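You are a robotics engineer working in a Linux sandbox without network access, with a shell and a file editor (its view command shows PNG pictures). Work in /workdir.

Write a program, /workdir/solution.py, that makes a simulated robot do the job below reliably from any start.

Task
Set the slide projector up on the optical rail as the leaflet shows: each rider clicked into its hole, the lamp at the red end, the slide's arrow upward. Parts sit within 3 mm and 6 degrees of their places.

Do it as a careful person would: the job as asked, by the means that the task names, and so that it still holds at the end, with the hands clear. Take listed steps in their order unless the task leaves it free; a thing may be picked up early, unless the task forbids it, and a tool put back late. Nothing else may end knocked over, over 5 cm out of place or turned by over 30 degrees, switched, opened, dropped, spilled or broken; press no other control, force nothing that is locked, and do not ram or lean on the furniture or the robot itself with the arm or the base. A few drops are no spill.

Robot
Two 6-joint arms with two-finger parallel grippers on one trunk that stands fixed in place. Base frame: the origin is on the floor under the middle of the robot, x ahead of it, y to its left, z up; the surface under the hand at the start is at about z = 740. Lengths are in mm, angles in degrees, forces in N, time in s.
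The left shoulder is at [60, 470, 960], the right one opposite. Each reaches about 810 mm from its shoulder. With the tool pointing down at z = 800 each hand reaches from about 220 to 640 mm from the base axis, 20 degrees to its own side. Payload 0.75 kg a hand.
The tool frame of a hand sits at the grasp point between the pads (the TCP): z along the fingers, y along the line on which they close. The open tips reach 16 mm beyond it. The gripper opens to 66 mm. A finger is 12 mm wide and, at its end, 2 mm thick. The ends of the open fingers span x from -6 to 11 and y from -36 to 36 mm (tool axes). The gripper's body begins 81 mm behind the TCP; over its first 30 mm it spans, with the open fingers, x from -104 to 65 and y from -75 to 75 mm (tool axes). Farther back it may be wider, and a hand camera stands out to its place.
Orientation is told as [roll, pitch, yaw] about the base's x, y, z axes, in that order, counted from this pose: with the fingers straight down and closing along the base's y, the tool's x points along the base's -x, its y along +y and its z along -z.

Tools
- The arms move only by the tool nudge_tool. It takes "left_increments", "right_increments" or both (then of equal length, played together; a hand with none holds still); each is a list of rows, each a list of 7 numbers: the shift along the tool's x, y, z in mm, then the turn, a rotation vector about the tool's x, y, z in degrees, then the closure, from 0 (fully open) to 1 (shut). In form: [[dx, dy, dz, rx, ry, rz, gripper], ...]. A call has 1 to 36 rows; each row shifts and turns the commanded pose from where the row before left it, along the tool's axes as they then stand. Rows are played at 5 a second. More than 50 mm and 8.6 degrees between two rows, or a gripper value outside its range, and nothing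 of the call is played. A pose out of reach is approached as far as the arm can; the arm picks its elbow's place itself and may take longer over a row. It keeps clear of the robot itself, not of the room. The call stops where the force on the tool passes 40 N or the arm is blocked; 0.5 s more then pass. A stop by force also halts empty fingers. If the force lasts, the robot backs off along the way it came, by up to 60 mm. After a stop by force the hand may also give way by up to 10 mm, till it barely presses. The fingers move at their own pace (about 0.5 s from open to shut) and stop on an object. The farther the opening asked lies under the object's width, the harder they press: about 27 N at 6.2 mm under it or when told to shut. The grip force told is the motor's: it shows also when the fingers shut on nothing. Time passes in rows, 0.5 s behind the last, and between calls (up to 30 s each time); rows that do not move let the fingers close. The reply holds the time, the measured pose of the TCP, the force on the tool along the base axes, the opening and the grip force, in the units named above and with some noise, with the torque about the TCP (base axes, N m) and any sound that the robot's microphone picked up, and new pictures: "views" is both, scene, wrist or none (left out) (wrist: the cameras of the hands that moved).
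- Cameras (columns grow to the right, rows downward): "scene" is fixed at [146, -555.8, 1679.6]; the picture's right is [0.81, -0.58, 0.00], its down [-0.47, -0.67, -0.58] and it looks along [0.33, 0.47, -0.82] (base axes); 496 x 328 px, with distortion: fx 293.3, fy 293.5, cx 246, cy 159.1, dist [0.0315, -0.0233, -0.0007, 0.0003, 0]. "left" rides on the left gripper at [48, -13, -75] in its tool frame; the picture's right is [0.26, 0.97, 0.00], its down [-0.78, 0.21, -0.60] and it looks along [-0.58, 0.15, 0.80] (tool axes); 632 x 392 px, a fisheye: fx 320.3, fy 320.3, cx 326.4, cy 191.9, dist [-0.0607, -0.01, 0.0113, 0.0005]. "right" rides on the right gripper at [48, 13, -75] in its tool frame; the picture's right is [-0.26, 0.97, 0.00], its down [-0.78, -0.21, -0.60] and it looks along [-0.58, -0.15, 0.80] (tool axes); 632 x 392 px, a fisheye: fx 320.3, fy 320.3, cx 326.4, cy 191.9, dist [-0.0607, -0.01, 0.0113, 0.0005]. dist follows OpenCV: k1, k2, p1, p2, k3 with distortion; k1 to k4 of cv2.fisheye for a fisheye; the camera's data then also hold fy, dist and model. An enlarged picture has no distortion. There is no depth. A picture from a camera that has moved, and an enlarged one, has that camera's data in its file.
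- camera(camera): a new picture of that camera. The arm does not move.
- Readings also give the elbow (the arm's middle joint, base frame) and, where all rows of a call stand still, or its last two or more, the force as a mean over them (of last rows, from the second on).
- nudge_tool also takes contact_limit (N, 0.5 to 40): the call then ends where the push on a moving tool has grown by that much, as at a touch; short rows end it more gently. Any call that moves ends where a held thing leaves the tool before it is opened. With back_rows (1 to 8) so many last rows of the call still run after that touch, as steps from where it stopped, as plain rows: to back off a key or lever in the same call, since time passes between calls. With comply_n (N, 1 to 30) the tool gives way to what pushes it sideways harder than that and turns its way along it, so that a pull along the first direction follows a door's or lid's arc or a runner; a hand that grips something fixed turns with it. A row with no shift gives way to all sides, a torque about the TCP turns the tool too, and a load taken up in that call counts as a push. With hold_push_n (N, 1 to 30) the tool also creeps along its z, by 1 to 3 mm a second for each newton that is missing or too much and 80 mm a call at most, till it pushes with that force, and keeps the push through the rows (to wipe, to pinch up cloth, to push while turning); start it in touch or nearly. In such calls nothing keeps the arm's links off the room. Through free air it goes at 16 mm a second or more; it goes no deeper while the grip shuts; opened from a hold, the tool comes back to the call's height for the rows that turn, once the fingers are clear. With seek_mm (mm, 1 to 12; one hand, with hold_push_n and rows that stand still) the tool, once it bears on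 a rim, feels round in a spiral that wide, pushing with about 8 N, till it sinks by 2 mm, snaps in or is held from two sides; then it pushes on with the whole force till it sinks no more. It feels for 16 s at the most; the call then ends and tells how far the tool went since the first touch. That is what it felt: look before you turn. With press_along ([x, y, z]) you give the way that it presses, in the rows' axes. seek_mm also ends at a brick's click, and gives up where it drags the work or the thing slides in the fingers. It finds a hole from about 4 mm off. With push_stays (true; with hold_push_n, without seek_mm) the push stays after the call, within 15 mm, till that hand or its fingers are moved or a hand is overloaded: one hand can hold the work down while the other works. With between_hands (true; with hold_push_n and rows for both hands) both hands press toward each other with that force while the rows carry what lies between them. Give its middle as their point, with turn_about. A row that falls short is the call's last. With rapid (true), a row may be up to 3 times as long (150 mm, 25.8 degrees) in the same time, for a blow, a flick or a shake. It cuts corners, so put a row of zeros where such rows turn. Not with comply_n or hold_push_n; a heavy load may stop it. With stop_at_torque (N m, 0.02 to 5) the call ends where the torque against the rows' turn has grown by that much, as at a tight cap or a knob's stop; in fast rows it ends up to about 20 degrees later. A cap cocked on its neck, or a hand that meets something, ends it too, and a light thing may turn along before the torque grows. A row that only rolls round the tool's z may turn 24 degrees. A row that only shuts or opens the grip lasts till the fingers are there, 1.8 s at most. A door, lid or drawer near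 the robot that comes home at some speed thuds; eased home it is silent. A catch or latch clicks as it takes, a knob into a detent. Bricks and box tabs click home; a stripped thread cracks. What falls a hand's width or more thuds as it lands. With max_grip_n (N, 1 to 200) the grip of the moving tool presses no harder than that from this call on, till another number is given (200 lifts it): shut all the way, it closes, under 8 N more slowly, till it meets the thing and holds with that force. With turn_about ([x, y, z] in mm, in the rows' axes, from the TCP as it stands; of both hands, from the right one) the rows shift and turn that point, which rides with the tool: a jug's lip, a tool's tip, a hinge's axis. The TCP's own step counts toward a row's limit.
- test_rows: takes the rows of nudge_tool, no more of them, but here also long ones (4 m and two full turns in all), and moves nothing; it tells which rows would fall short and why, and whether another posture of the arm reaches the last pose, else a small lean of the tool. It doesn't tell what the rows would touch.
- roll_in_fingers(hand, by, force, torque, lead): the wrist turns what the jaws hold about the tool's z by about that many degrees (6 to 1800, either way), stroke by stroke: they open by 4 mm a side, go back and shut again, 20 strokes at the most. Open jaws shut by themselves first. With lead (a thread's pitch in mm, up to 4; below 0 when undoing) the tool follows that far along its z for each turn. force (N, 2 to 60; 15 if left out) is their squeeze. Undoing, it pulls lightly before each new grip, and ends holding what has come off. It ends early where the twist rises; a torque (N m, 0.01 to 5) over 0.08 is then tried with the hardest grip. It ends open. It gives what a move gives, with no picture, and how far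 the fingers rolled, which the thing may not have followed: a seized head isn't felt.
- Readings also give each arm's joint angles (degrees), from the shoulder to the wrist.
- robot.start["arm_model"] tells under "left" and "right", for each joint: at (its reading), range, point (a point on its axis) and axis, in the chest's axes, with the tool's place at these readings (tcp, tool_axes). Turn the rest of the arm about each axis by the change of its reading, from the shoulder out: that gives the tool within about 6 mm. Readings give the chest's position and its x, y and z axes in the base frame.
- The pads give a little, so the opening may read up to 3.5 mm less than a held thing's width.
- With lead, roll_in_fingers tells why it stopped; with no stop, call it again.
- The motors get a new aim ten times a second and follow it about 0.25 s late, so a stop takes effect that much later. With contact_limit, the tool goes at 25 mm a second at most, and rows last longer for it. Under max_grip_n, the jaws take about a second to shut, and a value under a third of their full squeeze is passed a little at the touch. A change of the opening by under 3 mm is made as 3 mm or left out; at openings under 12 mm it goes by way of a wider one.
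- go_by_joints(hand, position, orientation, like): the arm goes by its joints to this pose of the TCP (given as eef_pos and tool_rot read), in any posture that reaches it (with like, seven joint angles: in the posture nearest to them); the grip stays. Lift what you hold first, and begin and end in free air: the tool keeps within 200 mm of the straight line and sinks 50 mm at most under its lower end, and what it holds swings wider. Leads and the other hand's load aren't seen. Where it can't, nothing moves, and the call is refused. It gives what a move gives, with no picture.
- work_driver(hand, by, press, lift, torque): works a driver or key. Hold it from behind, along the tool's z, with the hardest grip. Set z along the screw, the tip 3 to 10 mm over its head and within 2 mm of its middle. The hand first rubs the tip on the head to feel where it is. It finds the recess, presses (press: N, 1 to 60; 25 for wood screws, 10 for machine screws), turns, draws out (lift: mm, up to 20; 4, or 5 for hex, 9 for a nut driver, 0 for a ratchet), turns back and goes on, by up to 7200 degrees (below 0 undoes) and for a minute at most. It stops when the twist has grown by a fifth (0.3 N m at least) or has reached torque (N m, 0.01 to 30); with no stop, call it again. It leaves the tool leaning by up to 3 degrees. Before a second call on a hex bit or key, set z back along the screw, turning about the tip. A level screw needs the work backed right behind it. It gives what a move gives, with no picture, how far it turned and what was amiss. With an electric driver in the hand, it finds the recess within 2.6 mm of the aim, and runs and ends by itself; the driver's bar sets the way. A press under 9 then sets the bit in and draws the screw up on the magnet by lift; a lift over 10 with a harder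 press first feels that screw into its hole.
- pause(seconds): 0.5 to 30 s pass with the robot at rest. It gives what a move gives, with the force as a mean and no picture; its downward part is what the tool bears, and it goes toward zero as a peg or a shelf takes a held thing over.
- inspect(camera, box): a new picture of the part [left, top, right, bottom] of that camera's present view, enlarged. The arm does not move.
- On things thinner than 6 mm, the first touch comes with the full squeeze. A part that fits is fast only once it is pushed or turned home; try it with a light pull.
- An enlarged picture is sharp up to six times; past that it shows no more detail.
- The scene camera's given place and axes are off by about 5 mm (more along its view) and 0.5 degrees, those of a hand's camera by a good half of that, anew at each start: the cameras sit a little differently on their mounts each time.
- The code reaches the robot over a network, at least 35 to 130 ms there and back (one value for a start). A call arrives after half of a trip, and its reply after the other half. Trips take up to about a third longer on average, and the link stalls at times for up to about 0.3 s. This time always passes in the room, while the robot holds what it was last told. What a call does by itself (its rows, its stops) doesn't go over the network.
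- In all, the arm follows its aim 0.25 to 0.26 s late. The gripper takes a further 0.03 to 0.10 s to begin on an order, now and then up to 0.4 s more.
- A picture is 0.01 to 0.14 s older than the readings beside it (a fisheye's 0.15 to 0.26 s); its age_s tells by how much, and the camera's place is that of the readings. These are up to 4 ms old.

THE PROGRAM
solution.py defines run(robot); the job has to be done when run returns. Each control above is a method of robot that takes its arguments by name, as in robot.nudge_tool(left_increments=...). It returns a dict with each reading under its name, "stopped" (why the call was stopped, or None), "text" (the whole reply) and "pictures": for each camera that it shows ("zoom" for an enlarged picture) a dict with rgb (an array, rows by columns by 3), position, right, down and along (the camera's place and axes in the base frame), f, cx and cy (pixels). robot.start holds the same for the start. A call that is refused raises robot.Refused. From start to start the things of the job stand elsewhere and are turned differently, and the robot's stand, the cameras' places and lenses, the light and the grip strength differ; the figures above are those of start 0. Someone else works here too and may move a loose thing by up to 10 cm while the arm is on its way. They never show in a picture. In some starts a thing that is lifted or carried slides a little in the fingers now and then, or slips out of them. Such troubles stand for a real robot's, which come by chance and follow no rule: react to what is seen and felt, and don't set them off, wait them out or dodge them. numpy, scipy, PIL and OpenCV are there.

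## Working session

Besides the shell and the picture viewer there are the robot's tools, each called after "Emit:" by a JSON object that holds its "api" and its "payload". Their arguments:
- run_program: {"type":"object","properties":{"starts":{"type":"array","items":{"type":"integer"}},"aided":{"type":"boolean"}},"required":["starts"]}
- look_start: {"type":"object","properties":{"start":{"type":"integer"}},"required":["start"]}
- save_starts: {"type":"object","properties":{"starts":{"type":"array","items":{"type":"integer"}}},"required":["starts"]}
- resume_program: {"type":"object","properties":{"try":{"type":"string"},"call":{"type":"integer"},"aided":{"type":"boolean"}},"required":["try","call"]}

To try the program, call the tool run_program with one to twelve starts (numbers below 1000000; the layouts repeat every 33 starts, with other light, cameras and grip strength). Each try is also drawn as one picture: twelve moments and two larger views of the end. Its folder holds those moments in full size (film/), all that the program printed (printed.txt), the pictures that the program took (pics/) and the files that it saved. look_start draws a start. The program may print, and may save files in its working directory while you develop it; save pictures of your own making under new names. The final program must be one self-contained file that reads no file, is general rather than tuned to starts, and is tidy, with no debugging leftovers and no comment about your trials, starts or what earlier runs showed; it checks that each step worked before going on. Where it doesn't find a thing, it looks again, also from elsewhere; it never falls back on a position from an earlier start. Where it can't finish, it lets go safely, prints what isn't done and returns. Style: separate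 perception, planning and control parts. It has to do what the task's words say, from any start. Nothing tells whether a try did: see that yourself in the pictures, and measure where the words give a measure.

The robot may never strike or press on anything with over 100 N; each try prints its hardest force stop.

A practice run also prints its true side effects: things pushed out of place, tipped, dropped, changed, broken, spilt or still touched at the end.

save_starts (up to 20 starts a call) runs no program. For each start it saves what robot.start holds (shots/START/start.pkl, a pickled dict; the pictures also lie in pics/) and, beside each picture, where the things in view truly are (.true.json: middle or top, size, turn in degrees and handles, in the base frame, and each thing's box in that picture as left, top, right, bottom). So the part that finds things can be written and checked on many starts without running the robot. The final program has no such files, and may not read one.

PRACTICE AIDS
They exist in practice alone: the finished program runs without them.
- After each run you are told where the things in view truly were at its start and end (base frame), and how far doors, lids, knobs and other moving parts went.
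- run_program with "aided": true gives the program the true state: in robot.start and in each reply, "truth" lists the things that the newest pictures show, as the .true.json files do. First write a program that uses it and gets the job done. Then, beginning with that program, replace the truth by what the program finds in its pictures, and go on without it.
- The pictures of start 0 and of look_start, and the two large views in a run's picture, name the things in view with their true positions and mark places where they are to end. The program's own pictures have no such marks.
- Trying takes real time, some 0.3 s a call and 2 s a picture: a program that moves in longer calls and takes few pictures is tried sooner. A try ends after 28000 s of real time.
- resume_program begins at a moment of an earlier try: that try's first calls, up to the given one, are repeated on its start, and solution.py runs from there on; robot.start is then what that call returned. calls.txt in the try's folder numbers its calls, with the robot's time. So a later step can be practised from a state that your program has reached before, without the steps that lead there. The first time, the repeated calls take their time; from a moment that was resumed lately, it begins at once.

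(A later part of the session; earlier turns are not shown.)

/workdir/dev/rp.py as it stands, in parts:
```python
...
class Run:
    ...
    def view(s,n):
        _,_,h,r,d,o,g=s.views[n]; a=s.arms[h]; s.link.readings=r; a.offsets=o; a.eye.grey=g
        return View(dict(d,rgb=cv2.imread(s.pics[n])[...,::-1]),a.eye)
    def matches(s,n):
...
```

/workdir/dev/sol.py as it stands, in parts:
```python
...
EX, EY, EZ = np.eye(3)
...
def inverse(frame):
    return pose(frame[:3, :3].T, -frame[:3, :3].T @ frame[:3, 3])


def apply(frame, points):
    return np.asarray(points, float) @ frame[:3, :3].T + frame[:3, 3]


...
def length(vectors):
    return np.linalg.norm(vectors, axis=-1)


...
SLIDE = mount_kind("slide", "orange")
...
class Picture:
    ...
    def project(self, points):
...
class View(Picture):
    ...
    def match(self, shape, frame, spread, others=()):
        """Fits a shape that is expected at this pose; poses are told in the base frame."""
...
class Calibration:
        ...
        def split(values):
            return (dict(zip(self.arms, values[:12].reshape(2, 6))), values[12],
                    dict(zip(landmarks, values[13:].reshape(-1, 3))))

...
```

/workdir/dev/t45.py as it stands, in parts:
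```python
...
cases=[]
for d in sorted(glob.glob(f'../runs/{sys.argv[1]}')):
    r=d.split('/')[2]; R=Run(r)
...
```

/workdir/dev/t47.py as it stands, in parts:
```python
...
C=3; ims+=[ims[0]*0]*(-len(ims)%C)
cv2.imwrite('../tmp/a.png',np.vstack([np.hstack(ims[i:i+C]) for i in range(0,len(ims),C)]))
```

Emit:
{"api": "run_program", "payload": {"starts": [238,239,240,241,242,243,244,245,246,247,248,249]}}

```text
start 238: the program ran to its end; ended at 977 s after 690 calls; force stops 0; side effects: none; picture: runs/030_start238/film.png
truly, at the start (base frame, mm): optical rail middle [504.0, -81.0, 757.0], turned -69.0 degrees; green lamp house middle [396.0, 420.0, 771.0], turned 90.0 degrees; black mount holder middle [574.0, 188.0, 787.0], turned -90.0 degrees; black mount holder middle [574.0, 263.0, 787.0], turned -90.0 degrees; black mount holder middle [603.0, -327.0, 787.0], turned -90.0 degrees; white screen middle [588.0, -482.0, 805.0], turned -90.0 degrees; yellow filter middle [574.0, 343.0, 774.0], turned -90.0 degrees; blue condenser lens middle [413.0, -482.0, 774.0], turned -90.0 degrees; orange arrow slide middle [413.0, -402.0, 774.0], turned -90.0 degrees; red projection lens middle [563.0, -402.0, 774.0], turned -90.0 degrees; grey rider middle [350.0, 69.0, 759.0], turned -154.0 degrees; grey rider middle [418.0, 162.0, 768.0], turned 14.0 degrees; grey rider middle [324.0, 272.0, 768.0], turned -15.0 degrees; grey rider middle [331.0, -304.0, 763.0], turned -76.0 degrees; grey rider middle [518.0, -328.0, 768.0], turned -60.0 degrees; left optics parts board middle [474.0, 263.0, 753.0], turned -90.0 degrees
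truly, at the end (base frame, mm): optical rail middle [397.0, -126.0, 757.0], turned -89.0 degrees; green lamp house middle [396.0, 9.0, 826.0], turned -89.0 degrees; black mount holder middle [397.0, -108.0, 818.0], turned -89.0 degrees; black mount holder middle [396.0, -57.0, 818.0], turned -89.0 degrees; black mount holder middle [397.0, -171.0, 818.0], turned -89.0 degrees; white screen middle [398.0, -269.0, 836.0], turned -89.0 degrees; yellow filter middle [396.0, -11.0, 848.0], turned -89.0 degrees; blue condenser lens middle [397.0, -56.0, 847.0], turned -89.0 degrees; orange arrow slide middle [397.0, -108.0, 847.0], turned -89.0 degrees; red projection lens middle [396.0, -170.0, 847.0], turned -89.0 degrees; grey rider middle [396.0, 9.0, 781.0], turned -89.0 degrees; grey rider middle [396.0, -57.0, 781.0], turned 90.0 degrees; grey rider middle [397.0, -109.0, 781.0], turned 90.0 degrees; grey rider middle [398.0, -270.0, 781.0], turned -90.0 degrees; grey rider middle [397.0, -171.0, 781.0], turned -89.0 degrees; right optics parts board middle [504.0, -402.0, 753.0], turned -90.0 degrees
The projector is set up.
troubles 0 calls 690

start 239: the program ran to its end; ended at 1002 s after 736 calls; force stops 0; side effects: none; picture: runs/030_start239/film.png
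truly, at the start (base frame, mm): optical rail middle [478.0, -2.0, 757.0], turned 162.0 degrees; green lamp house middle [342.0, 522.0, 767.0], turned 88.0 degrees; black mount holder middle [590.0, 235.0, 787.0], turned -93.0 degrees; black mount holder middle [593.0, 310.0, 787.0], turned -93.0 degrees; black mount holder middle [603.0, -277.0, 787.0], turned -90.0 degrees; white screen middle [588.0, -432.0, 805.0], turned -90.0 degrees; yellow filter middle [597.0, 389.0, 774.0], turned -93.0 degrees; blue condenser lens middle [413.0, -432.0, 774.0], turned -90.0 degrees; orange arrow slide middle [413.0, -352.0, 774.0], turned -90.0 degrees; red projection lens middle [563.0, -352.0, 774.0], turned -90.0 degrees; grey rider middle [337.0, 184.0, 759.0], turned 74.0 degrees; grey rider middle [499.0, 239.0, 768.0], turned 98.0 degrees; grey rider middle [425.0, 313.0, 768.0], turned 36.0 degrees; grey rider middle [449.0, -249.0, 768.0], turned 21.0 degrees; grey rider middle [567.0, -231.0, 768.0], turned -74.0 degrees; left optics parts board middle [493.0, 315.0, 753.0], turned -93.0 degrees
truly, at the end (base frame, mm): optical rail middle [393.0, -78.0, 757.0], turned -92.0 degrees; green lamp house middle [399.0, 55.0, 826.0], turned -92.0 degrees; black mount holder middle [396.0, -9.0, 818.0], turned -94.0 degrees; black mount holder middle [394.0, -61.0, 818.0], turned -93.0 degrees; black mount holder middle [391.0, -124.0, 818.0], turned -93.0 degrees; white screen middle [387.0, -222.0, 836.0], turned -93.0 degrees; yellow filter middle [398.0, 36.0, 848.0], turned -92.0 degrees; blue condenser lens middle [396.0, -8.0, 847.0], turned -94.0 degrees; orange arrow slide middle [394.0, -60.0, 847.0], turned -93.0 degrees; red projection lens middle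 [391.0, -124.0, 847.0], turned -94.0 degrees; grey rider middle [396.0, -9.0, 781.0], turned 88.0 degrees; grey rider middle [398.0, 56.0, 781.0], turned 88.0 degrees; grey rider middle [394.0, -61.0, 781.0], turned 87.0 degrees; grey rider middle [391.0, -124.0, 781.0], turned 87.0 degrees; grey rider middle [387.0, -222.0, 781.0], turned -93.0 degrees; left optics parts board middle [490.0, 314.0, 753.0], turned -93.0 degrees
The projector is set up.
troubles 0 calls 736

start 240: the program ran to its end; ended at 882 s after 636 calls; force stops 0; side effects: none; picture: runs/030_start240/film.png
truly, at the start (base frame, mm): optical rail middle [465.0, -39.0, 757.0], turned -88.0 degrees; green lamp house middle [307.0, 558.0, 767.0], turned 132.0 degrees; black mount holder middle [553.0, 217.0, 787.0], turned -90.0 degrees; black mount holder middle [553.0, 292.0, 787.0], turned -90.0 degrees; black mount holder middle [553.0, -277.0, 787.0], turned -90.0 degrees; white screen middle [538.0, -432.0, 805.0], turned -90.0 degrees; yellow filter middle [553.0, 372.0, 774.0], turned -90.0 degrees; blue condenser lens middle [363.0, -432.0, 774.0], turned -90.0 degrees; orange arrow slide middle [363.0, -352.0, 774.0], turned -90.0 degrees; red projection lens middle [513.0, -352.0, 774.0], turned -90.0 degrees; grey rider middle [319.0, 145.0, 763.0], turned 161.0 degrees; grey rider middle [475.0, 186.0, 768.0], turned 89.0 degrees; grey rider middle [400.0, 269.0, 768.0], turned -115.0 degrees; grey rider middle [298.0, -285.0, 768.0], turned -147.0 degrees; grey rider middle [474.0, -298.0, 768.0], turned 168.0 degrees; left optics parts board middle [453.0, 292.0, 753.0], turned -90.0 degrees
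truly, at the end (base frame, mm): optical rail middle [351.0, -77.0, 757.0], turned -89.0 degrees; green lamp house middle [350.0, 57.0, 826.0], turned -89.0 degrees; black mount holder middle [351.0, -60.0, 818.0], turned -89.0 degrees; black mount holder middle [350.0, -7.0, 818.0], turned -90.0 degrees; black mount holder middle [352.0, -122.0, 818.0], turned -89.0 degrees; white screen middle [353.0, -220.0, 836.0], turned -90.0 degrees; yellow filter middle [350.0, 37.0, 847.0], turned -89.0 degrees; blue condenser lens middle [351.0, -7.0, 847.0], turned -90.0 degrees; orange arrow slide middle [351.0, -59.0, 847.0], turned -89.0 degrees; red projection lens middle [351.0, -123.0, 847.0], turned -89.0 degrees; grey rider middle [351.0, -59.0, 781.0], turned 91.0 degrees; grey rider middle [350.0, 58.0, 781.0], turned 91.0 degrees; grey rider middle [351.0, -7.0, 781.0], turned -89.0 degrees; grey rider middle [352.0, -122.0, 781.0], turned -89.0 degrees; grey rider middle [353.0, -220.0, 781.0], turned 90.0 degrees; right optics parts board middle [452.0, -352.0, 753.0], turned -90.0 degrees
The projector is set up.
troubles 0 calls 636

start 241: the program ran to its end; ended at 916 s after 690 calls; force stops 0; side effects: none; picture: runs/030_start241/film.png
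truly, at the start (base frame, mm): optical rail middle [573.0, 23.0, 757.0], turned -92.0 degrees; green lamp house middle [541.0, 466.0, 776.0], turned 77.0 degrees; black mount holder middle [653.0, 267.0, 787.0], turned -90.0 degrees; black mount holder middle [653.0, 342.0, 787.0], turned -90.0 degrees; black mount holder middle [653.0, -227.0, 787.0], turned -90.0 degrees; white screen middle [638.0, -382.0, 805.0], turned -90.0 degrees; yellow filter middle [653.0, 422.0, 774.0], turned -90.0 degrees; blue condenser lens middle [463.0, -382.0, 774.0], turned -90.0 degrees; orange arrow slide middle [463.0, -302.0, 774.0], turned -90.0 degrees; red projection lens middle [613.0, -302.0, 774.0], turned -90.0 degrees; grey rider middle [454.0, 147.0, 759.0], turned -99.0 degrees; grey rider middle [549.0, 288.0, 768.0], turned 137.0 degrees; grey rider middle [480.0, 327.0, 768.0], turned -13.0 degrees; grey rider middle [418.0, -171.0, 763.0], turned 53.0 degrees; grey rider middle [584.0, -231.0, 768.0], turned -75.0 degrees; left optics parts board middle [553.0, 342.0, 753.0], turned -90.0 degrees
truly, at the end (base frame, mm): optical rail middle [454.0, 0.0, 757.0], turned -77.0 degrees; green lamp house middle [425.0, 131.0, 826.0], turned -76.0 degrees; black mount holder middle [450.0, 17.0, 818.0], turned -77.0 degrees; black mount holder middle [439.0, 68.0, 818.0], turned -77.0 degrees; black mount holder middle [464.0, -43.0, 818.0], turned -77.0 degrees; white screen middle [487.0, -139.0, 836.0], turned -77.0 degrees; yellow filter middle [429.0, 111.0, 847.0], turned 104.0 degrees; blue condenser lens middle [439.0, 69.0, 847.0], turned -77.0 degrees; orange arrow slide middle [450.0, 17.0, 847.0], turned -77.0 degrees; red projection lens middle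 [465.0, -43.0, 847.0], turned -77.0 degrees; grey rider middle [424.0, 131.0, 781.0], turned -77.0 degrees; grey rider middle [439.0, 68.0, 781.0], turned -76.0 degrees; grey rider middle [464.0, -44.0, 781.0], turned 103.0 degrees; grey rider middle [486.0, -139.0, 781.0], turned -77.0 degrees; left optics parts board middle [549.0, 341.0, 753.0], turned -90.0 degrees; right optics parts board middle [557.0, -303.0, 753.0], turned -89.0 degrees
The projector is set up.
troubles 0 calls 690

start 242: the program ran to its end; ended at 876 s after 644 calls; force stops 0; side effects: none; picture: runs/030_start242/film.png
truly, at the start (base frame, mm): optical rail middle [480.0, -29.0, 757.0], turned -92.0 degrees; green lamp house middle [392.0, 431.0, 773.0], turned 90.0 degrees; black mount holder middle [553.0, 217.0, 787.0], turned -90.0 degrees; black mount holder middle [553.0, 292.0, 787.0], turned -90.0 degrees; black mount holder middle [559.0, -319.0, 787.0], turned -93.0 degrees; white screen middle [535.0, -473.0, 805.0], turned -93.0 degrees; yellow filter middle [553.0, 372.0, 774.0], turned -90.0 degrees; blue condenser lens middle [361.0, -463.0, 774.0], turned -93.0 degrees; orange arrow slide middle [365.0, -384.0, 774.0], turned -93.0 degrees; red projection lens middle [515.0, -392.0, 774.0], turned -93.0 degrees; grey rider middle [356.0, 121.0, 759.0], turned 28.0 degrees; grey rider middle [438.0, 237.0, 768.0], turned 66.0 degrees; grey rider middle [320.0, 267.0, 768.0], turned -170.0 degrees; grey rider middle [292.0, -247.0, 763.0], turned -66.0 degrees; grey rider middle [469.0, -283.0, 768.0], turned 75.0 degrees; left optics parts board middle [453.0, 292.0, 753.0], turned -90.0 degrees
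truly, at the end (base frame, mm): optical rail middle [380.0, -99.0, 757.0], turned -79.0 degrees; green lamp house middle [356.0, 33.0, 826.0], turned -79.0 degrees; black mount holder middle [377.0, -82.0, 818.0], turned -79.0 degrees; black mount holder middle [367.0, -30.0, 818.0], turned -79.0 degrees; black mount holder middle [388.0, -144.0, 818.0], turned -80.0 degrees; white screen middle [406.0, -240.0, 836.0], turned -79.0 degrees; yellow filter middle [359.0, 13.0, 847.0], turned -79.0 degrees; blue condenser lens middle [367.0, -31.0, 847.0], turned -79.0 degrees; orange arrow slide middle [376.0, -83.0, 847.0], turned -79.0 degrees; red projection lens middle [388.0, -144.0, 847.0], turned -80.0 degrees; grey rider middle [377.0, -82.0, 781.0], turned 100.0 degrees; grey rider middle [355.0, 33.0, 781.0], turned 101.0 degrees; grey rider middle [367.0, -31.0, 781.0], turned -79.0 degrees; grey rider middle [406.0, -240.0, 781.0], turned -78.0 degrees; grey rider middle [388.0, -144.0, 781.0], turned 100.0 degrees; right optics parts board middle [453.0, -388.0, 753.0], turned -93.0 degrees
The projector is set up.
troubles 0 calls 644

start 243: the program ran to its end; ended at 1093 s after 752 calls; force stops 0; side effects: none; picture: runs/030_start243/film.png
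truly, at the start (base frame, mm): optical rail middle [440.0, -11.0, 757.0], turned -178.0 degrees; green lamp house middle [525.0, 178.0, 771.0], turned -81.0 degrees; black mount holder middle [609.0, 279.0, 787.0], turned -81.0 degrees; black mount holder middle [598.0, 353.0, 787.0], turned -81.0 degrees; white screen middle [550.0, -469.0, 805.0], turned -94.0 degrees; yellow filter middle [585.0, 432.0, 774.0], turned -81.0 degrees; blue condenser lens middle [376.0, -458.0, 774.0], turned -94.0 degrees; orange arrow slide middle [381.0, -378.0, 774.0], turned -94.0 degrees; red projection lens middle [530.0, -387.0, 774.0], turned -94.0 degrees; grey rider middle [370.0, 94.0, 759.0], turned 73.0 degrees; grey rider middle [514.0, 251.0, 768.0], turned -102.0 degrees; grey rider middle [383.0, 304.0, 768.0], turned -81.0 degrees; grey rider middle [316.0, -149.0, 759.0], turned -95.0 degrees; grey rider middle [403.0, -191.0, 759.0], turned 89.0 degrees; optics leaflet middle [718.0, -30.0, 873.0], turned -90.0 degrees; left optics parts board middle [499.0, 337.0, 753.0], turned -81.0 degrees
truly, at the end (base frame, mm): optical rail middle [350.0, -102.0, 757.0], turned -91.0 degrees; green lamp house middle [351.0, 32.0, 826.0], turned -90.0 degrees; black mount holder middle [350.0, -83.0, 818.0], turned -90.0 degrees; black mount holder middle [350.0, -32.0, 818.0], turned -92.0 degrees; black mount holder middle [349.0, -147.0, 818.0], turned -91.0 degrees; white screen middle [349.0, -245.0, 836.0], turned -90.0 degrees; yellow filter middle [351.0, 12.0, 847.0], turned -90.0 degrees; blue condenser lens middle [350.0, -32.0, 847.0], turned -92.0 degrees; orange arrow slide middle [350.0, -82.0, 847.0], turned -90.0 degrees; red projection lens middle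 [350.0, -147.0, 847.0], turned -91.0 degrees; grey rider middle [350.0, -32.0, 781.0], turned 90.0 degrees; grey rider middle [350.0, -84.0, 781.0], turned -90.0 degrees; grey rider middle [351.0, 33.0, 781.0], turned -90.0 degrees; grey rider middle [349.0, -147.0, 781.0], turned -90.0 degrees; grey rider middle [348.0, -245.0, 781.0], turned 90.0 degrees; right optics parts board middle [475.0, -383.0, 753.0], turned -94.0 degrees
The projector is set up.
troubles 0 calls 752

start 244: the program ran to its end; ended at 888 s after 666 calls; force stops 0; side effects: none; picture: runs/030_start244/film.png
truly, at the start (base frame, mm): optical rail middle [433.0, -127.0, 757.0], turned 141.0 degrees; green lamp house middle [334.0, 321.0, 795.0], turned -114.0 degrees; black mount holder middle [529.0, 147.0, 787.0], turned -88.0 degrees; black mount holder middle [527.0, 222.0, 787.0], turned -88.0 degrees; black mount holder middle [576.0, -421.0, 787.0], turned -91.0 degrees; white screen middle [558.0, -576.0, 805.0], turned -91.0 degrees; yellow filter middle [525.0, 302.0, 774.0], turned -88.0 degrees; blue condenser lens middle [383.0, -572.0, 774.0], turned -91.0 degrees; orange arrow slide middle [384.0, -492.0, 774.0], turned -91.0 degrees; red projection lens middle [534.0, -495.0, 774.0], turned -91.0 degrees; grey rider middle [306.0, 99.0, 765.0], turned -179.0 degrees; grey rider middle [432.0, 101.0, 765.0], turned 3.0 degrees; grey rider middle [352.0, 223.0, 768.0], turned -126.0 degrees; grey rider middle [341.0, -358.0, 763.0], turned 8.0 degrees; grey rider middle [452.0, -374.0, 768.0], turned -124.0 degrees; left optics parts board middle [427.0, 219.0, 753.0], turned -88.0 degrees
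truly, at the end (base frame, mm): optical rail middle [346.0, -105.0, 757.0], turned -89.0 degrees; green lamp house middle [344.0, 29.0, 826.0], turned -89.0 degrees; black mount holder middle [345.0, -36.0, 818.0], turned -89.0 degrees; black mount holder middle [345.0, -88.0, 818.0], turned -90.0 degrees; black mount holder middle [347.0, -151.0, 818.0], turned -90.0 degrees; white screen middle [348.0, -248.0, 836.0], turned -90.0 degrees; yellow filter middle [344.0, 9.0, 847.0], turned -89.0 degrees; blue condenser lens middle [345.0, -36.0, 847.0], turned -89.0 degrees; orange arrow slide middle [345.0, -88.0, 847.0], turned -90.0 degrees; red projection lens middle [347.0, -151.0, 847.0], turned -90.0 degrees; grey rider middle [346.0, -88.0, 781.0], turned -89.0 degrees; grey rider middle [345.0, -36.0, 781.0], turned -89.0 degrees; grey rider middle [344.0, 29.0, 781.0], turned -89.0 degrees; grey rider middle [348.0, -248.0, 781.0], turned 90.0 degrees; grey rider middle [347.0, -151.0, 781.0], turned -90.0 degrees; right optics parts board middle [467.0, -493.0, 753.0], turned -91.0 degrees
The projector is set up.
troubles 0 calls 666

start 245: the program ran to its end; ended at 945 s after 695 calls; force stops 0; side effects: none; picture: runs/030_start245/film.png
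truly, at the start (base frame, mm): optical rail middle [416.0, -43.0, 757.0], turned 139.0 degrees; green lamp house middle [507.0, 575.0, 767.0], turned 113.0 degrees; black mount holder middle [549.0, 229.0, 787.0], turned -89.0 degrees; black mount holder middle [548.0, 304.0, 787.0], turned -89.0 degrees; black mount holder middle [553.0, -277.0, 787.0], turned -90.0 degrees; white screen middle [538.0, -432.0, 805.0], turned -90.0 degrees; yellow filter middle [547.0, 384.0, 774.0], turned -89.0 degrees; blue condenser lens middle [363.0, -432.0, 774.0], turned -90.0 degrees; orange arrow slide middle [363.0, -352.0, 774.0], turned -90.0 degrees; red projection lens middle [513.0, -352.0, 774.0], turned -90.0 degrees; grey rider middle [321.0, 188.0, 768.0], turned 33.0 degrees; grey rider middle [466.0, 187.0, 765.0], turned 1.0 degrees; grey rider middle [292.0, 310.0, 765.0], turned -94.0 degrees; grey rider middle [314.0, -281.0, 768.0], turned -169.0 degrees; grey rider middle [469.0, -240.0, 768.0], turned -95.0 degrees; left optics parts board middle [448.0, 303.0, 753.0], turned -89.0 degrees
truly, at the end (base frame, mm): optical rail middle [351.0, -77.0, 757.0], turned -90.0 degrees; green lamp house middle [351.0, 57.0, 826.0], turned -89.0 degrees; black mount holder middle [351.0, -59.0, 818.0], turned -90.0 degrees; black mount holder middle [351.0, -8.0, 818.0], turned -90.0 degrees; black mount holder middle [351.0, -123.0, 818.0], turned -90.0 degrees; white screen middle [352.0, -221.0, 836.0], turned -90.0 degrees; yellow filter middle [351.0, 37.0, 848.0], turned -89.0 degrees; blue condenser lens middle [351.0, -8.0, 847.0], turned -90.0 degrees; orange arrow slide middle [350.0, -59.0, 847.0], turned -90.0 degrees; red projection lens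 middle [351.0, -123.0, 847.0], turned -90.0 degrees; grey rider middle [350.0, 57.0, 781.0], turned 91.0 degrees; grey rider middle [351.0, -8.0, 781.0], turned 90.0 degrees; grey rider middle [351.0, -59.0, 781.0], turned -90.0 degrees; grey rider middle [351.0, -221.0, 781.0], turned -91.0 degrees; grey rider middle [351.0, -123.0, 781.0], turned -89.0 degrees; right optics parts board middle [455.0, -352.0, 753.0], turned -90.0 degrees
Trying again: the fingers did not close right on the lamp.
The projector is set up.
troubles 1 calls 695

start 246: the program ran to its end; ended at 945 s after 701 calls; force stops 0; side effects: none; picture: runs/030_start246/film.png
truly, at the start (base frame, mm): optical rail middle [534.0, 7.0, 757.0], turned -171.0 degrees; green lamp house middle [508.0, 471.0, 795.0], turned -82.0 degrees; black mount holder middle [636.0, 305.0, 787.0], turned -93.0 degrees; black mount holder middle [640.0, 380.0, 787.0], turned -93.0 degrees; black mount holder middle [693.0, -264.0, 787.0], turned -92.0 degrees; white screen middle [673.0, -418.0, 805.0], turned -92.0 degrees; yellow filter middle [644.0, 460.0, 774.0], turned -93.0 degrees; blue condenser lens middle [498.0, -413.0, 774.0], turned -92.0 degrees; orange arrow slide middle [501.0, -333.0, 774.0], turned -92.0 degrees; red projection lens middle [651.0, -337.0, 774.0], turned -92.0 degrees; grey rider middle [394.0, 176.0, 759.0], turned 81.0 degrees; grey rider middle [471.0, 320.0, 768.0], turned -171.0 degrees; grey rider middle [373.0, 366.0, 763.0], turned 80.0 degrees; grey rider middle [484.0, -202.0, 763.0], turned 36.0 degrees; grey rider middle [613.0, -266.0, 768.0], turned 31.0 degrees; left optics parts board middle [540.0, 385.0, 753.0], turned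 -93.0 degrees
truly, at the end (base frame, mm): optical rail middle [429.0, -41.0, 757.0], turned -89.0 degrees; green lamp house middle [428.0, 92.0, 826.0], turned -88.0 degrees; black mount holder middle [429.0, -24.0, 818.0], turned -89.0 degrees; black mount holder middle [428.0, 28.0, 818.0], turned -90.0 degrees; black mount holder middle [430.0, -87.0, 818.0], turned -90.0 degrees; white screen middle [431.0, -185.0, 836.0], turned -89.0 degrees; yellow filter middle [429.0, 72.0, 847.0], turned -88.0 degrees; blue condenser lens middle [428.0, 28.0, 847.0], turned -90.0 degrees; orange arrow slide middle [429.0, -24.0, 847.0], turned -89.0 degrees; red projection lens middle [430.0, -88.0, 847.0], turned -90.0 degrees; grey rider middle [428.0, 28.0, 781.0], turned 91.0 degrees; grey rider middle [428.0, 93.0, 781.0], turned -88.0 degrees; grey rider middle [429.0, -24.0, 781.0], turned -89.0 degrees; grey rider middle [430.0, -87.0, 781.0], turned 90.0 degrees; grey rider middle [431.0, -185.0, 781.0], turned 92.0 degrees; left optics parts board middle [541.0, 385.0, 753.0], turned -93.0 degrees
Trying again: the rider is not where it was.
Trying again: the fingers did not close right on the red lens.
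The projector is set up.
troubles 2 calls 701

start 247: the program ran to its end; ended at 935 s after 722 calls; force stops 0; side effects: none; picture: runs/030_start247/film.png
truly, at the start (base frame, mm): optical rail middle [500.0, 24.0, 757.0], turned -91.0 degrees; green lamp house middle [571.0, 502.0, 767.0], turned 180.0 degrees; black mount holder middle [603.0, 267.0, 787.0], turned -90.0 degrees; black mount holder middle [603.0, 342.0, 787.0], turned -90.0 degrees; black mount holder middle [595.0, -271.0, 787.0], turned -88.0 degrees; white screen middle [586.0, -427.0, 805.0], turned -88.0 degrees; yellow filter middle [603.0, 422.0, 774.0], turned -90.0 degrees; blue condenser lens middle [411.0, -434.0, 774.0], turned -88.0 degrees; orange arrow slide middle [408.0, -354.0, 774.0], turned -88.0 degrees; red projection lens middle [558.0, -348.0, 774.0], turned -88.0 degrees; grey rider middle [364.0, 139.0, 759.0], turned -131.0 degrees; grey rider middle [468.0, 236.0, 768.0], turned 134.0 degrees; grey rider middle [377.0, 302.0, 768.0], turned -11.0 degrees; grey rider middle [321.0, -336.0, 763.0], turned -67.0 degrees; grey rider middle [428.0, -303.0, 768.0], turned 90.0 degrees; left optics parts board middle [503.0, 342.0, 753.0], turned -90.0 degrees
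truly, at the end (base frame, mm): optical rail middle [383.0, -56.0, 757.0], turned -90.0 degrees; green lamp house middle [384.0, 78.0, 826.0], turned -91.0 degrees; black mount holder middle [383.0, -39.0, 818.0], turned -91.0 degrees; black mount holder middle [383.0, 13.0, 818.0], turned -91.0 degrees; black mount holder middle [382.0, -102.0, 818.0], turned -91.0 degrees; white screen middle [382.0, -200.0, 836.0], turned -90.0 degrees; yellow filter middle [383.0, 58.0, 847.0], turned -91.0 degrees; blue condenser lens middle [383.0, 14.0, 847.0], turned -91.0 degrees; orange arrow slide middle [383.0, -39.0, 847.0], turned -91.0 degrees; red projection lens middle [382.0, -103.0, 847.0], turned -91.0 degrees; grey rider middle [384.0, 78.0, 781.0], turned -90.0 degrees; grey rider middle [383.0, 13.0, 781.0], turned 90.0 degrees; grey rider middle [383.0, -39.0, 781.0], turned -90.0 degrees; grey rider middle [382.0, -200.0, 781.0], turned -90.0 degrees; grey rider middle [382.0, -102.0, 781.0], turned 90.0 degrees; right optics parts board middle [498.0, -351.0, 753.0], turned -87.0 degrees
The projector is set up.
troubles 0 calls 722

start 248: the program ran to its end; ended at 962 s after 685 calls; force stops 0; side effects: none; picture: runs/030_start248/film.png
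truly, at the start (base frame, mm): optical rail middle [428.0, -32.0, 757.0], turned -89.0 degrees; green lamp house middle [335.0, 391.0, 776.0], turned -84.0 degrees; black mount holder middle [553.0, 263.0, 787.0], turned -91.0 degrees; black mount holder middle [555.0, 338.0, 787.0], turned -91.0 degrees; black mount holder middle [546.0, -278.0, 787.0], turned -90.0 degrees; white screen middle [532.0, -433.0, 805.0], turned -90.0 degrees; yellow filter middle [556.0, 418.0, 774.0], turned -91.0 degrees; blue condenser lens middle [357.0, -434.0, 774.0], turned -90.0 degrees; orange arrow slide middle [357.0, -354.0, 774.0], turned -90.0 degrees; red projection lens middle [507.0, -353.0, 774.0], turned -90.0 degrees; grey rider middle [300.0, 202.0, 763.0], turned -55.0 degrees; grey rider middle [381.0, 177.0, 756.0], turned -114.0 degrees; grey rider middle [356.0, 304.0, 768.0], turned 166.0 degrees; grey rider middle [328.0, -145.0, 759.0], turned 17.0 degrees; grey rider middle [456.0, -283.0, 768.0], turned -24.0 degrees; left optics parts board middle [455.0, 340.0, 753.0], turned -91.0 degrees
truly, at the end (base frame, mm): optical rail middle [351.0, -75.0, 757.0], turned -91.0 degrees; green lamp house middle [353.0, 59.0, 826.0], turned -91.0 degrees; black mount holder middle [351.0, -58.0, 819.0], turned -91.0 degrees; black mount holder middle [352.0, -5.0, 818.0], turned -92.0 degrees; black mount holder middle [350.0, -120.0, 818.0], turned -91.0 degrees; white screen middle [350.0, -218.0, 836.0], turned -91.0 degrees; yellow filter middle [353.0, 40.0, 847.0], turned -91.0 degrees; blue condenser lens middle [352.0, -4.0, 847.0], turned -92.0 degrees; orange arrow slide middle [351.0, -58.0, 848.0], turned -91.0 degrees; red projection lens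 middle [350.0, -120.0, 847.0], turned -91.0 degrees; grey rider middle [352.0, -5.0, 781.0], turned 89.0 degrees; grey rider middle [351.0, -57.0, 782.0], turned -90.0 degrees; grey rider middle [353.0, 60.0, 781.0], turned 89.0 degrees; grey rider middle [351.0, -120.0, 781.0], turned 89.0 degrees; grey rider middle [349.0, -218.0, 781.0], turned -92.0 degrees; left optics parts board middle [458.0, 339.0, 753.0], turned -91.0 degrees
The projector is set up.
troubles 0 calls 685

start 249: the program ran to its end; ended at 932 s after 668 calls; force stops 0; side effects: none; picture: runs/030_start249/film.png
truly, at the start (base frame, mm): optical rail middle [427.0, -57.0, 757.0], turned 146.0 degrees; green lamp house middle [436.0, 543.0, 767.0], turned 79.0 degrees; black mount holder middle [537.0, 201.0, 787.0], turned -92.0 degrees; black mount holder middle [539.0, 276.0, 787.0], turned -92.0 degrees; black mount holder middle [559.0, -313.0, 787.0], turned -91.0 degrees; white screen middle [541.0, -467.0, 805.0], turned -91.0 degrees; yellow filter middle [541.0, 356.0, 774.0], turned -92.0 degrees; blue condenser lens middle [366.0, -464.0, 774.0], turned -91.0 degrees; orange arrow slide middle [367.0, -384.0, 774.0], turned -91.0 degrees; red projection lens middle [517.0, -387.0, 774.0], turned -91.0 degrees; grey rider middle [355.0, 158.0, 765.0], turned 16.0 degrees; grey rider middle [462.0, 214.0, 768.0], turned -105.0 degrees; grey rider middle [339.0, 295.0, 768.0], turned 40.0 degrees; grey rider middle [346.0, -279.0, 768.0], turned 99.0 degrees; grey rider middle [450.0, -301.0, 768.0], turned -136.0 degrees; left optics parts board middle [439.0, 279.0, 753.0], turned -92.0 degrees
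truly, at the end (base frame, mm): optical rail middle [355.0, -87.0, 757.0], turned -91.0 degrees; green lamp house middle [357.0, 47.0, 826.0], turned -90.0 degrees; black mount holder middle [356.0, -69.0, 818.0], turned -90.0 degrees; black mount holder middle [357.0, -17.0, 818.0], turned -91.0 degrees; black mount holder middle [355.0, -132.0, 818.0], turned -91.0 degrees; white screen middle [354.0, -230.0, 836.0], turned -90.0 degrees; yellow filter middle [357.0, 27.0, 847.0], turned -90.0 degrees; blue condenser lens middle [357.0, -17.0, 847.0], turned -91.0 degrees; orange arrow slide middle [356.0, -70.0, 847.0], turned -90.0 degrees; red projection lens middle [355.0, -131.0, 847.0], turned -91.0 degrees; grey rider middle [356.0, -69.0, 781.0], turned 90.0 degrees; grey rider middle [357.0, 48.0, 781.0], turned -90.0 degrees; grey rider middle [356.0, -17.0, 781.0], turned 89.0 degrees; grey rider middle [354.0, -230.0, 781.0], turned 90.0 degrees; grey rider middle [355.0, -132.0, 781.0], turned -91.0 degrees; right optics parts board middle [460.0, -386.0, 753.0], turned -91.0 degrees
The projector is set up.
troubles 0 calls 668
```

```bash
cd /workdir; ls runs/030_start248 runs/030_start248/film; cd dev; cat > t50.py <<'E'
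"""last picture of the slide in each try"""
from rp import *
ims=[]
for d in sorted(glob.glob(f'../runs/{sys.argv[1]}')):
    R=Run(d.split('/')[2]); n=max(e[1] for e in R.log if e[0]=='match' and isinstance(e[2],str) and e[2]=='slide')
    v=R.view(n); m=[m for m in R.matches(n) if m.name=='slide'][0]; c=apply(m.fit,SLIDE.shape.middle)
    a,b=v.project(apply(inverse(v.camera),np.array([c-25*EZ,c+25*EZ])))
    im=cv2.imread(R.pics[n]); M=cv2.getRotationMatrix2D(tuple(a),np.degrees(np.arctan2(*(b-a)*[1,-1])),70/length(b-a)); M[:,2]+=np.array([130,130])-a
    im=cv2.warpAffine(im,M,(260,280)); cv2.putText(im,d[-3:],(3,15),0,.5,(0,255,255)); ims.append(im)
C=6; ims+=[ims[0]*0]*(-len(ims)%C)
cv2.imwrite('../tmp/a.png',np.vstack([np.hstack(ims[i:i+C]) for i in range(0,len(ims),C)]))
E
python3 t50.py '030*'; grep -E "SEATED|column|press|TROUBLE|heard" ../runs/030_start248/dbg.txt | cut -c1-130
```

```text
runs/030_start248:
calls.txt
dbg.txt
film
film.png
log.pkl
pics
printed.txt
scene.pkl
solution.py

runs/030_start248/film:
00_0s.png
01_38s.png
02_76s.png
03_118s.png
04_177s.png
05_247s.png
06_306s.png
07_423s.png
08_580s.png
09_758s.png
10_843s.png
11_962s.png
[ 143  230s r 284]     heard: snap
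[ 148  236s r 290] SEATED rider at station 1 gap 0.0 clicked lean [-1.  -0.2]
[ 174  270s r 324]     heard: snap
[ 179  277s r 331] SEATED rider at station 2 gap 0.0 clicked lean [-0.7 -0.6]
[ 237  357s r 410]     heard: snap
[ 242  364s r 418] SEATED rider at station 3 gap 0.0 clicked lean [ 0.  -1.7]
[ 242  364s r 418] press rider at station 3 gap 0.0 right pinch 2 slant 11 q [ 58  38  82 -11  55  63]
[ 246  371s r 423]   column 3 lean [-0.6 -1.4] sup 0.91
[ 259  386s r 437] SEATED rider at station 3 gap 0.0 clicked lean [ 0.1 -0.1]
[ 288  426s r 477]     heard: snap
[ 293  432s r 485] SEATED rider at station 4 gap 0.0 clicked lean [-0.1 -0.1]
[ 322  464s r 523]     heard: snap
[ 327  469s r 530] SEATED rider at station 5 gap 0.0 clicked lean [-1.1  0.6]
[ 385  563s r 630] SEATED lamp at station 1 gap -0.6  lean [0. 0.]
[ 420  608s r 676] SEATED holder at station 2 gap 1.2  lean [0. 0.]
[ 452  647s r 725] SEATED holder at station 3 gap 0.3  lean [0. 0.]
[ 488  692s r 773] SEATED holder at station 4 gap 0.1  lean [0. 0.]
[ 525  734s r 828] SEATED screen at station 5 gap -0.3  lean [0. 0.]
[ 563  787s r 898] SEATED yellow filter at station 1 gap 1.0  lean [0. 0.]
[ 599  836s r 959] SEATED blue lens at station 2 gap 1.7  lean [0. 0.]
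[ 632  881s r1028] SEATED slide at station 3 gap 1.4  lean [0. 0.]
[ 671  926s r1092] SEATED red lens at station 4 gap 1.9  lean [0. 0.]
[ 675  937s r1105]   column 5 lean [-0.5  0.5] sup 0.87
[ 677  940s r1108]   column 4 lean [ 0.1 -0.3] sup 0.80
[ 679  942s r1111]   column 3 lean [ 0.6 -0.1] sup 0.79
[ 681  945s r1114]   column 2 lean [-0.5 -0.3] sup 0.82
[ 684  956s r1122]   column 1 lean [-0.9 -0. ] sup 0.76
```

View /workdir/tmp/a.png

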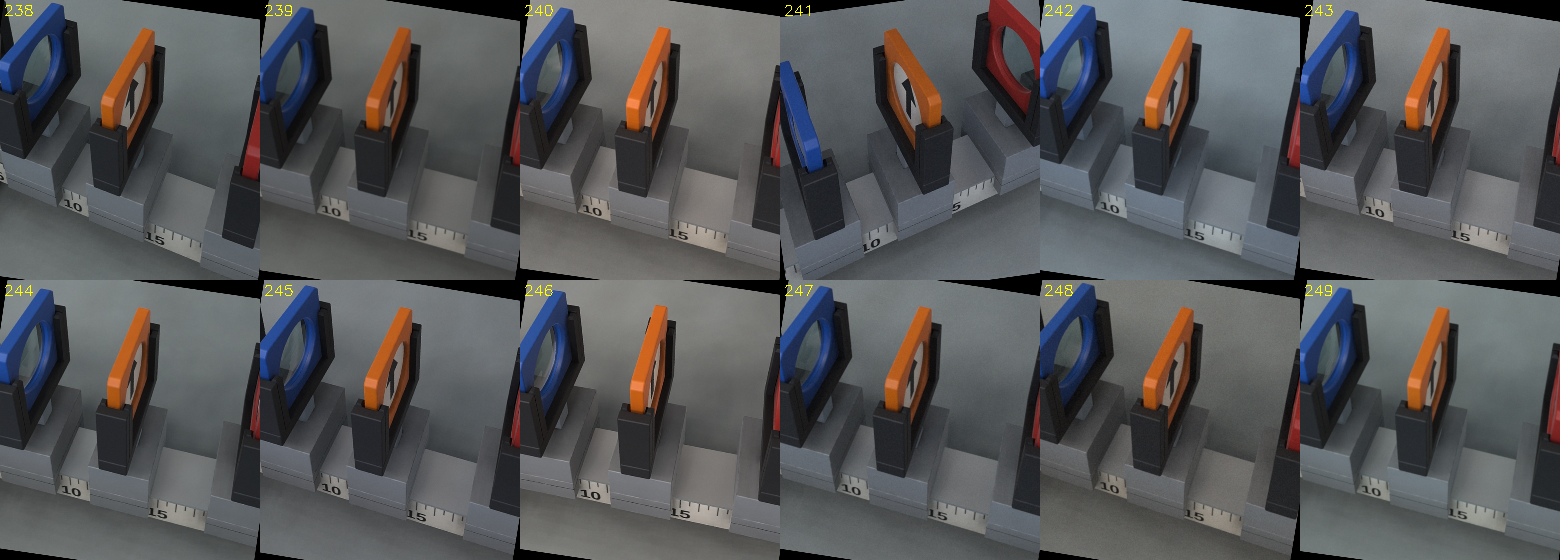

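```bash
cd /workdir/dev; cat aided.py; cat t39.py; python3 t39.py 2>&1 | cut -c1-220 | head -70
```

```text
# ---- aided hooks: truth log and fault injection ----
_LAY = {0: [425.0, -17.0, -151.0], 1: [422.0, 2.0, 164.0], 2: [486.0, -27.0, 82.0], 3: [476.0, -41.0, -86.0], 4: [428.0, -72.0, 12.0], 5: [425.0, 4.0, -91.0], 6: [551.0, -36.0, -100.0], 7: [504.0, -81.0, -69.0], 8: [478.0, -2.0, 162.0], 9: [465.0, -39.0, -88.0], 10: [573.0, 23.0, -92.0], 11: [480.0, -29.0, -92.0], 12: [440.0, -11.0, -178.0], 13: [433.0, -127.0, 141.0], 14: [416.0, -43.0, 139.0], 15: [534.0, 7.0, -171.0], 16: [500.0, 25.0, -91.0], 17: [428.0, -33.0, -89.0], 18: [427.0, -57.0, 146.0], 19: [413.0, -39.0, 84.0], 20: [500.0, 14.0, -80.0], 21: [525.0, 11.0, 13.0], 22: [455.0, -21.0, -95.0], 23: [539.0, 40.0, -132.0], 24: [537.0, 11.0, -84.0], 25: [471.0, 64.0, 160.0], 26: [487.0, 4.0, 51.0], 27: [472.0, 7.0, -92.0], 28: [470.0, -30.0, -96.0], 29: [474.0, -94.0, 173.0], 30: [428.0, 67.0, 1.0], 31: [516.0, 11.0, 180.0], 32: [496.0, -35.0, -93.0]}

_NAMES = {'grey rider': [(x, 41) for x in HOLES], 'green lamp house': [(HOLES[0] + 1, 86)], 'black mount holder': [(x, 78) for x in HOLES[1:4]], 'white screen': [(HOLES[4], 96)],
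          'yellow filter': [(HOLES[0] + 21, 107)], 'blue condenser lens': [(HOLES[1], 107)], 'orange arrow slide': [(HOLES[2], 107)], 'red projection lens': [(HOLES[3], 107)]}
def _state(cams=('scene',)):
    things = {}
    for cam in cams:
        for t in _S['link'].call('camera', camera=cam).get('truth') or []: things[t['name'], tuple(t['centre'])] = t
    rail = next((t for t in things.values() if t['name'] == 'optical rail'), None)
    if rail is None: return []
    riders = np.array([t['centre'][:2] for t in things.values() if t['name'] == 'grey rider' and 780 < t['centre'][2] < 784] + [rail['centre'][:2]]) - rail['centre'][:2]
    F = pose(turn(EZ * rail['yaw']), (*rail['centre'][:2], 740)); loc = riders @ F[:2, :2]
    F = F @ spin(z=np.degrees(loc[:, 0] @ loc[:, 1] / (loc[:, 0] @ loc[:, 0] + 3000)))
    out = []
    for t in things.values():
        p = apply(inverse(F), t['centre']) if 'centre' in t else None
        for i, (x, z) in enumerate(_NAMES.get(t['name'], [])):
            if length(p - (x, 0, z)) < 25: out.append((t['name'].split()[-1][:3] + str(int(np.argmin(abs(np.array(HOLES) - x))) + 1), p - (x, 0, z), t.get('tilt', 0), t.get('foot_top_z')))
    return sorted(out, key=lambda e: e[0][3])
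def _show(tag, st): _p('TRUE', tag, len(st), *['%s %s t%s' % (n, d, t) for n, d, t, f in st if length(d[:2]) > 1.6 or abs(d[2]) > .4 or t % 90])
_wrap(Fitter, 'confirm', after=lambda r, h, arm, part: _show(part.seat.name, _state()))
_fly = Mover.fly
def _fly2(self, arm, frame, opening):
    h = self.hold
    job = next((j for j in _S['inject'] if h and h.arm is arm and j[0] == h.part.kind.name), None)
    if job is None: return _fly(self, arm, frame, opening)
    _S['inject'].remove(job)
    load = apply(inverse(h.grasp), h.part.kind.shape.corners)
    frames = route(arm, Obstacles(self.scene, h.part), frame, np.vstack([gripper_skin(arm.opening), *load]))
    arm.travel(frames[:max(1, int(job[1] * len(frames)))])
    arm.set_fingers(min(66, h.width + 10)); arm.set_fingers(0); _S['troubles'] = _S.get('troubles', 0) - 1
    _p('INJECT', job, arm.pose[:3, 3], *[(t['centre'], t['tilt']) for t in arm.link.call('camera', camera='scene').get('truth') or [] if t['name'].split()[-1] == job[0].split()[-1]])
    raise Trouble('injected drop')
Mover.fly = _fly2
_check = Builder.check
def _check2(self):
    for job in [j for j in _S['inject'] if j[0] == 'tilt']:
        _S['inject'].remove(job)
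        part = next(p for p in self.scene.parts if p.kind.name == job[1])
        if part.seat:
            way, old = self.scene.rail.frame[:3, :3] @ [job[2], job[3], -1], Fitter.bear_down
            def shove(arm, point, most, spot):
                for f in (8, 14, 18, 22, 25):
                    if length((apply(arm.pose, point) - spot)[:2]) < 7: arm.lean(f, point, way)
                arm.lean(2, point)
            Fitter.bear_down = staticmethod(shove); _p('INJECT', job)
            try: self.fitter.press(plan_press(self.scene, part, self.arms))
            finally: Fitter.bear_down = staticmethod(old); part.presses = 0
    return _check(self)
Builder.check = _check2
_build = Builder.build
def _build2(self):
    link = _S['link'] = self.arms[0].link
    rail = next(t for t in link.robot.start['truth'] if t['name'] == 'optical rail')
    n = min(_LAY, key=lambda n: length(np.array(_LAY[n]) - [*rail['centre'][:2], rail['yaw']]))
    _S['inject'] = list(_INJECT.get(n, [])); _p('LAYOUT', n, _S['inject'])
    r = _build(self)
    self.withdraw()
    st = _state(); _show('END', st); print('END', len(st), *['%s %s t%s' % (n, d, t) for n, d, t, f in st if length(d[:2]) > 1.6 or abs(d[2]) > .4 or t % 90])
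    return r
Builder.build = _build2
import sys,re,glob
for d in sorted(glob.glob('/workdir/runs/'+sys.argv[1])):
    last={}
    for l in open(d+'/dbg.txt'):
        m=re.match(r'\[ *(\d+).*TRUE (.*?) at station (\d)',l)
        if not m: continue
        now={int(s):(float(v.split()[-1]),int(t)) for s,v,t in re.findall(r'rid(\d) \[(.*?)\] t(\d+)',l)}
        st=int(m[3])
        for s in list(last)+[st]:
            cur=now.get(s,(0,0))
            if s in last and (cur[1]-last[s][1]>=2 or cur[0]>last[s][0] or cur[1]>=2>last[s][1]): print(d[-12:],m[1],m[2],st,': rider',s,last[s],'->',cur)
            last[s]=cur
Traceback (most recent call last):
  File "/workdir/dev/t39.py", line 2, in <module>
    for d in sorted(glob.glob('/workdir/runs/'+sys.argv[1])):
                                               ~~~~~~~~^^^
IndexError: list index out of range
```

```bash
cd /workdir/dev; cat > t51.py <<'E'
import sys,re,glob
for d in sorted(glob.glob('/workdir/runs/'+sys.argv[1])):
    H={}; ev=[]
    for l in open(d+'/dbg.txt'):
        m=re.match(r'\[ *(\d+).*TRUE (.*?) at station (\d)',l)
        if not m: continue
        now={int(s):(float(v.split()[-1]),int(t)) for s,v,t in re.findall(r'rid(\d) \[(.*?)\] t(\d+)',l)}
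        ev.append(m[2].split()[-1][:3]+m[3])
        if m[2]=='rider': H.setdefault(int(m[3]),['     ']*(len(ev)-1))
        for s in H: z,t=now.get(s,(0,0)); H[s].append(('%s%d'%('^' if z>.4 else ' ',t)).ljust(5))
    bad=[s for s in H if any('^' in x for x in H[s])]
    if bad:
        print(d[-12:],'  ',' '.join(ev))
        for s in bad: print('     rider',s,'  ',''.join(H[s]))
E
python3 t51.py '02[89]*'
```

```text
028_start165    rid1 rid2 rid3 rid4 rid5 lam1 hol2 hol3 hol4 scr5 fil1 len2 len4 fil1 lam1
     rider 1     0    0    0    0    0    0    0    0    0    0    0    0    0   ^5    0   
     rider 3              ^1   ^1    1    1    1    1    1    1    1    1    1    1    1   
028_start172    rid2 rid3 rid4 rid5 hol2 hol3 hol4 scr5 len2 sli3 sli3
     rider 3         ^2   ^2   ^2   ^2   ^2   ^2   ^2   ^2   ^2    0   
028_start190    rid1 rid2 rid3 rid3 rid3 rid3 rid4 rid5 lam1 hol2 hol3 hol4 scr5 fil1 len2 sli3 len4 len2
     rider 2         ^2   ^1   ^1   ^1   ^1   ^1   ^1   ^1   ^0   ^0   ^0   ^0   ^0   ^1   ^1   ^1   ^2   
     rider 3              ^4   ^3   ^3   ^3   ^2   ^2   ^2   ^2   ^2   ^2   ^2   ^2   ^2   ^2   ^2   ^2   
028_start194    rid1 rid2 rid3 rid4 rid5 lam1 lam1 hol2 hol3 hol4 scr5 fil1 len2 sli3 len4 len2
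     rider 2         ^2   ^2   ^2   ^2   ^2   ^2   ^1   ^1   ^1   ^1   ^1   ^1   ^1   ^1    0   
     rider 3               0    0   ^1   ^1   ^1   ^1    1    1    1    1    1    1    1    1   
028_start195    rid1 rid2 rid3 rid4 rid5 lam1 hol2 hol3 hol4 scr5 len2 fil1 len2 sli3 len4 sli3
     rider 3              ^2   ^2   ^2   ^2   ^2   ^1   ^1   ^1   ^1   ^1   ^1   ^1   ^1    1   
028_start197    rid1 rid2 rid3 rid4 rid5 lam1 lam1 hol2 hol3 hol4 scr5 fil1 len2 sli3 len4 len4
     rider 1    ^1   ^1   ^1    0   ^1    1    1    1    1    1    1    1    1    1    1    1   
     rider 4                   ^2   ^2   ^2   ^2   ^2   ^2   ^1   ^1   ^1   ^1   ^1   ^1    0   
029_start190    rid1 rid2 rid3 rid3 rid3 rid4 rid5 lam1 hol2 hol3 hol4 scr5 fil1 len2 sli3 len4
     rider 1     0    0    0    0    0   ^2   ^2   ^1   ^1   ^1   ^1   ^1   ^2   ^1   ^1   ^1   
     rider 3              ^2    0    0    0    0    0    0    0    0    0    0    0    0    0   
029_start194    rid1 rid2 rid3 rid4 rid5 hol2 lam1 hol2 hol3 hol4 scr5 fil1 len2 sli3 len4
     rider 3               0    0    0    0    0    0   ^2   ^2   ^2   ^2   ^2   ^1   ^1   
029_start231    rid1 rid2 rid3 rid3 rid4 rid5 lam1 hol2 hol3 hol4 scr5 fil1 len2 sli3 len4 lam1
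     rider 3              ^2   ^1   ^1   ^1   ^1   ^1    1    1    1    1    1    1    1    1   
029_start232    rid1 rid2 rid3 rid4 rid5 lam1 hol2 hol3 hol4 scr5 fil1 len2 sli3 len4 lam1
     rider 2          0    0   ^2   ^2   ^2    1    1    1    1    1    1    1    1    1   
029_start233    rid1 rid2 rid3 rid3 rid4 rid5 lam1 hol2 hol3 hol4 scr5 fil1 fil1 len2 sli3 len4 sli3
     rider 3              ^2    1    1    1    1    1    1    1    1    1    1    1    1    1    1   
029_start234    rid1 rid2 rid2 rid3 rid4 rid5 lam1 hol2 hol3 hol4 scr5 fil1 len2 sli3 len4 len2
     rider 2         ^2    0    0    0    0    0    0    0    0    0    0    0    0    0    1   
029_start235    rid1 rid2 rid3 rid4 rid5 rid5 lam1 hol2 hol3 hol4 scr5 fil1 len2 sli3 len4 scr5
     rider 1     0   ^2   ^2   ^2   ^2   ^2   ^1   ^1   ^1   ^1   ^1   ^1   ^1   ^1   ^1   ^1   
     rider 5                         1    0    0   ^2   ^1   ^1    1    1    1    1    1    1   
```

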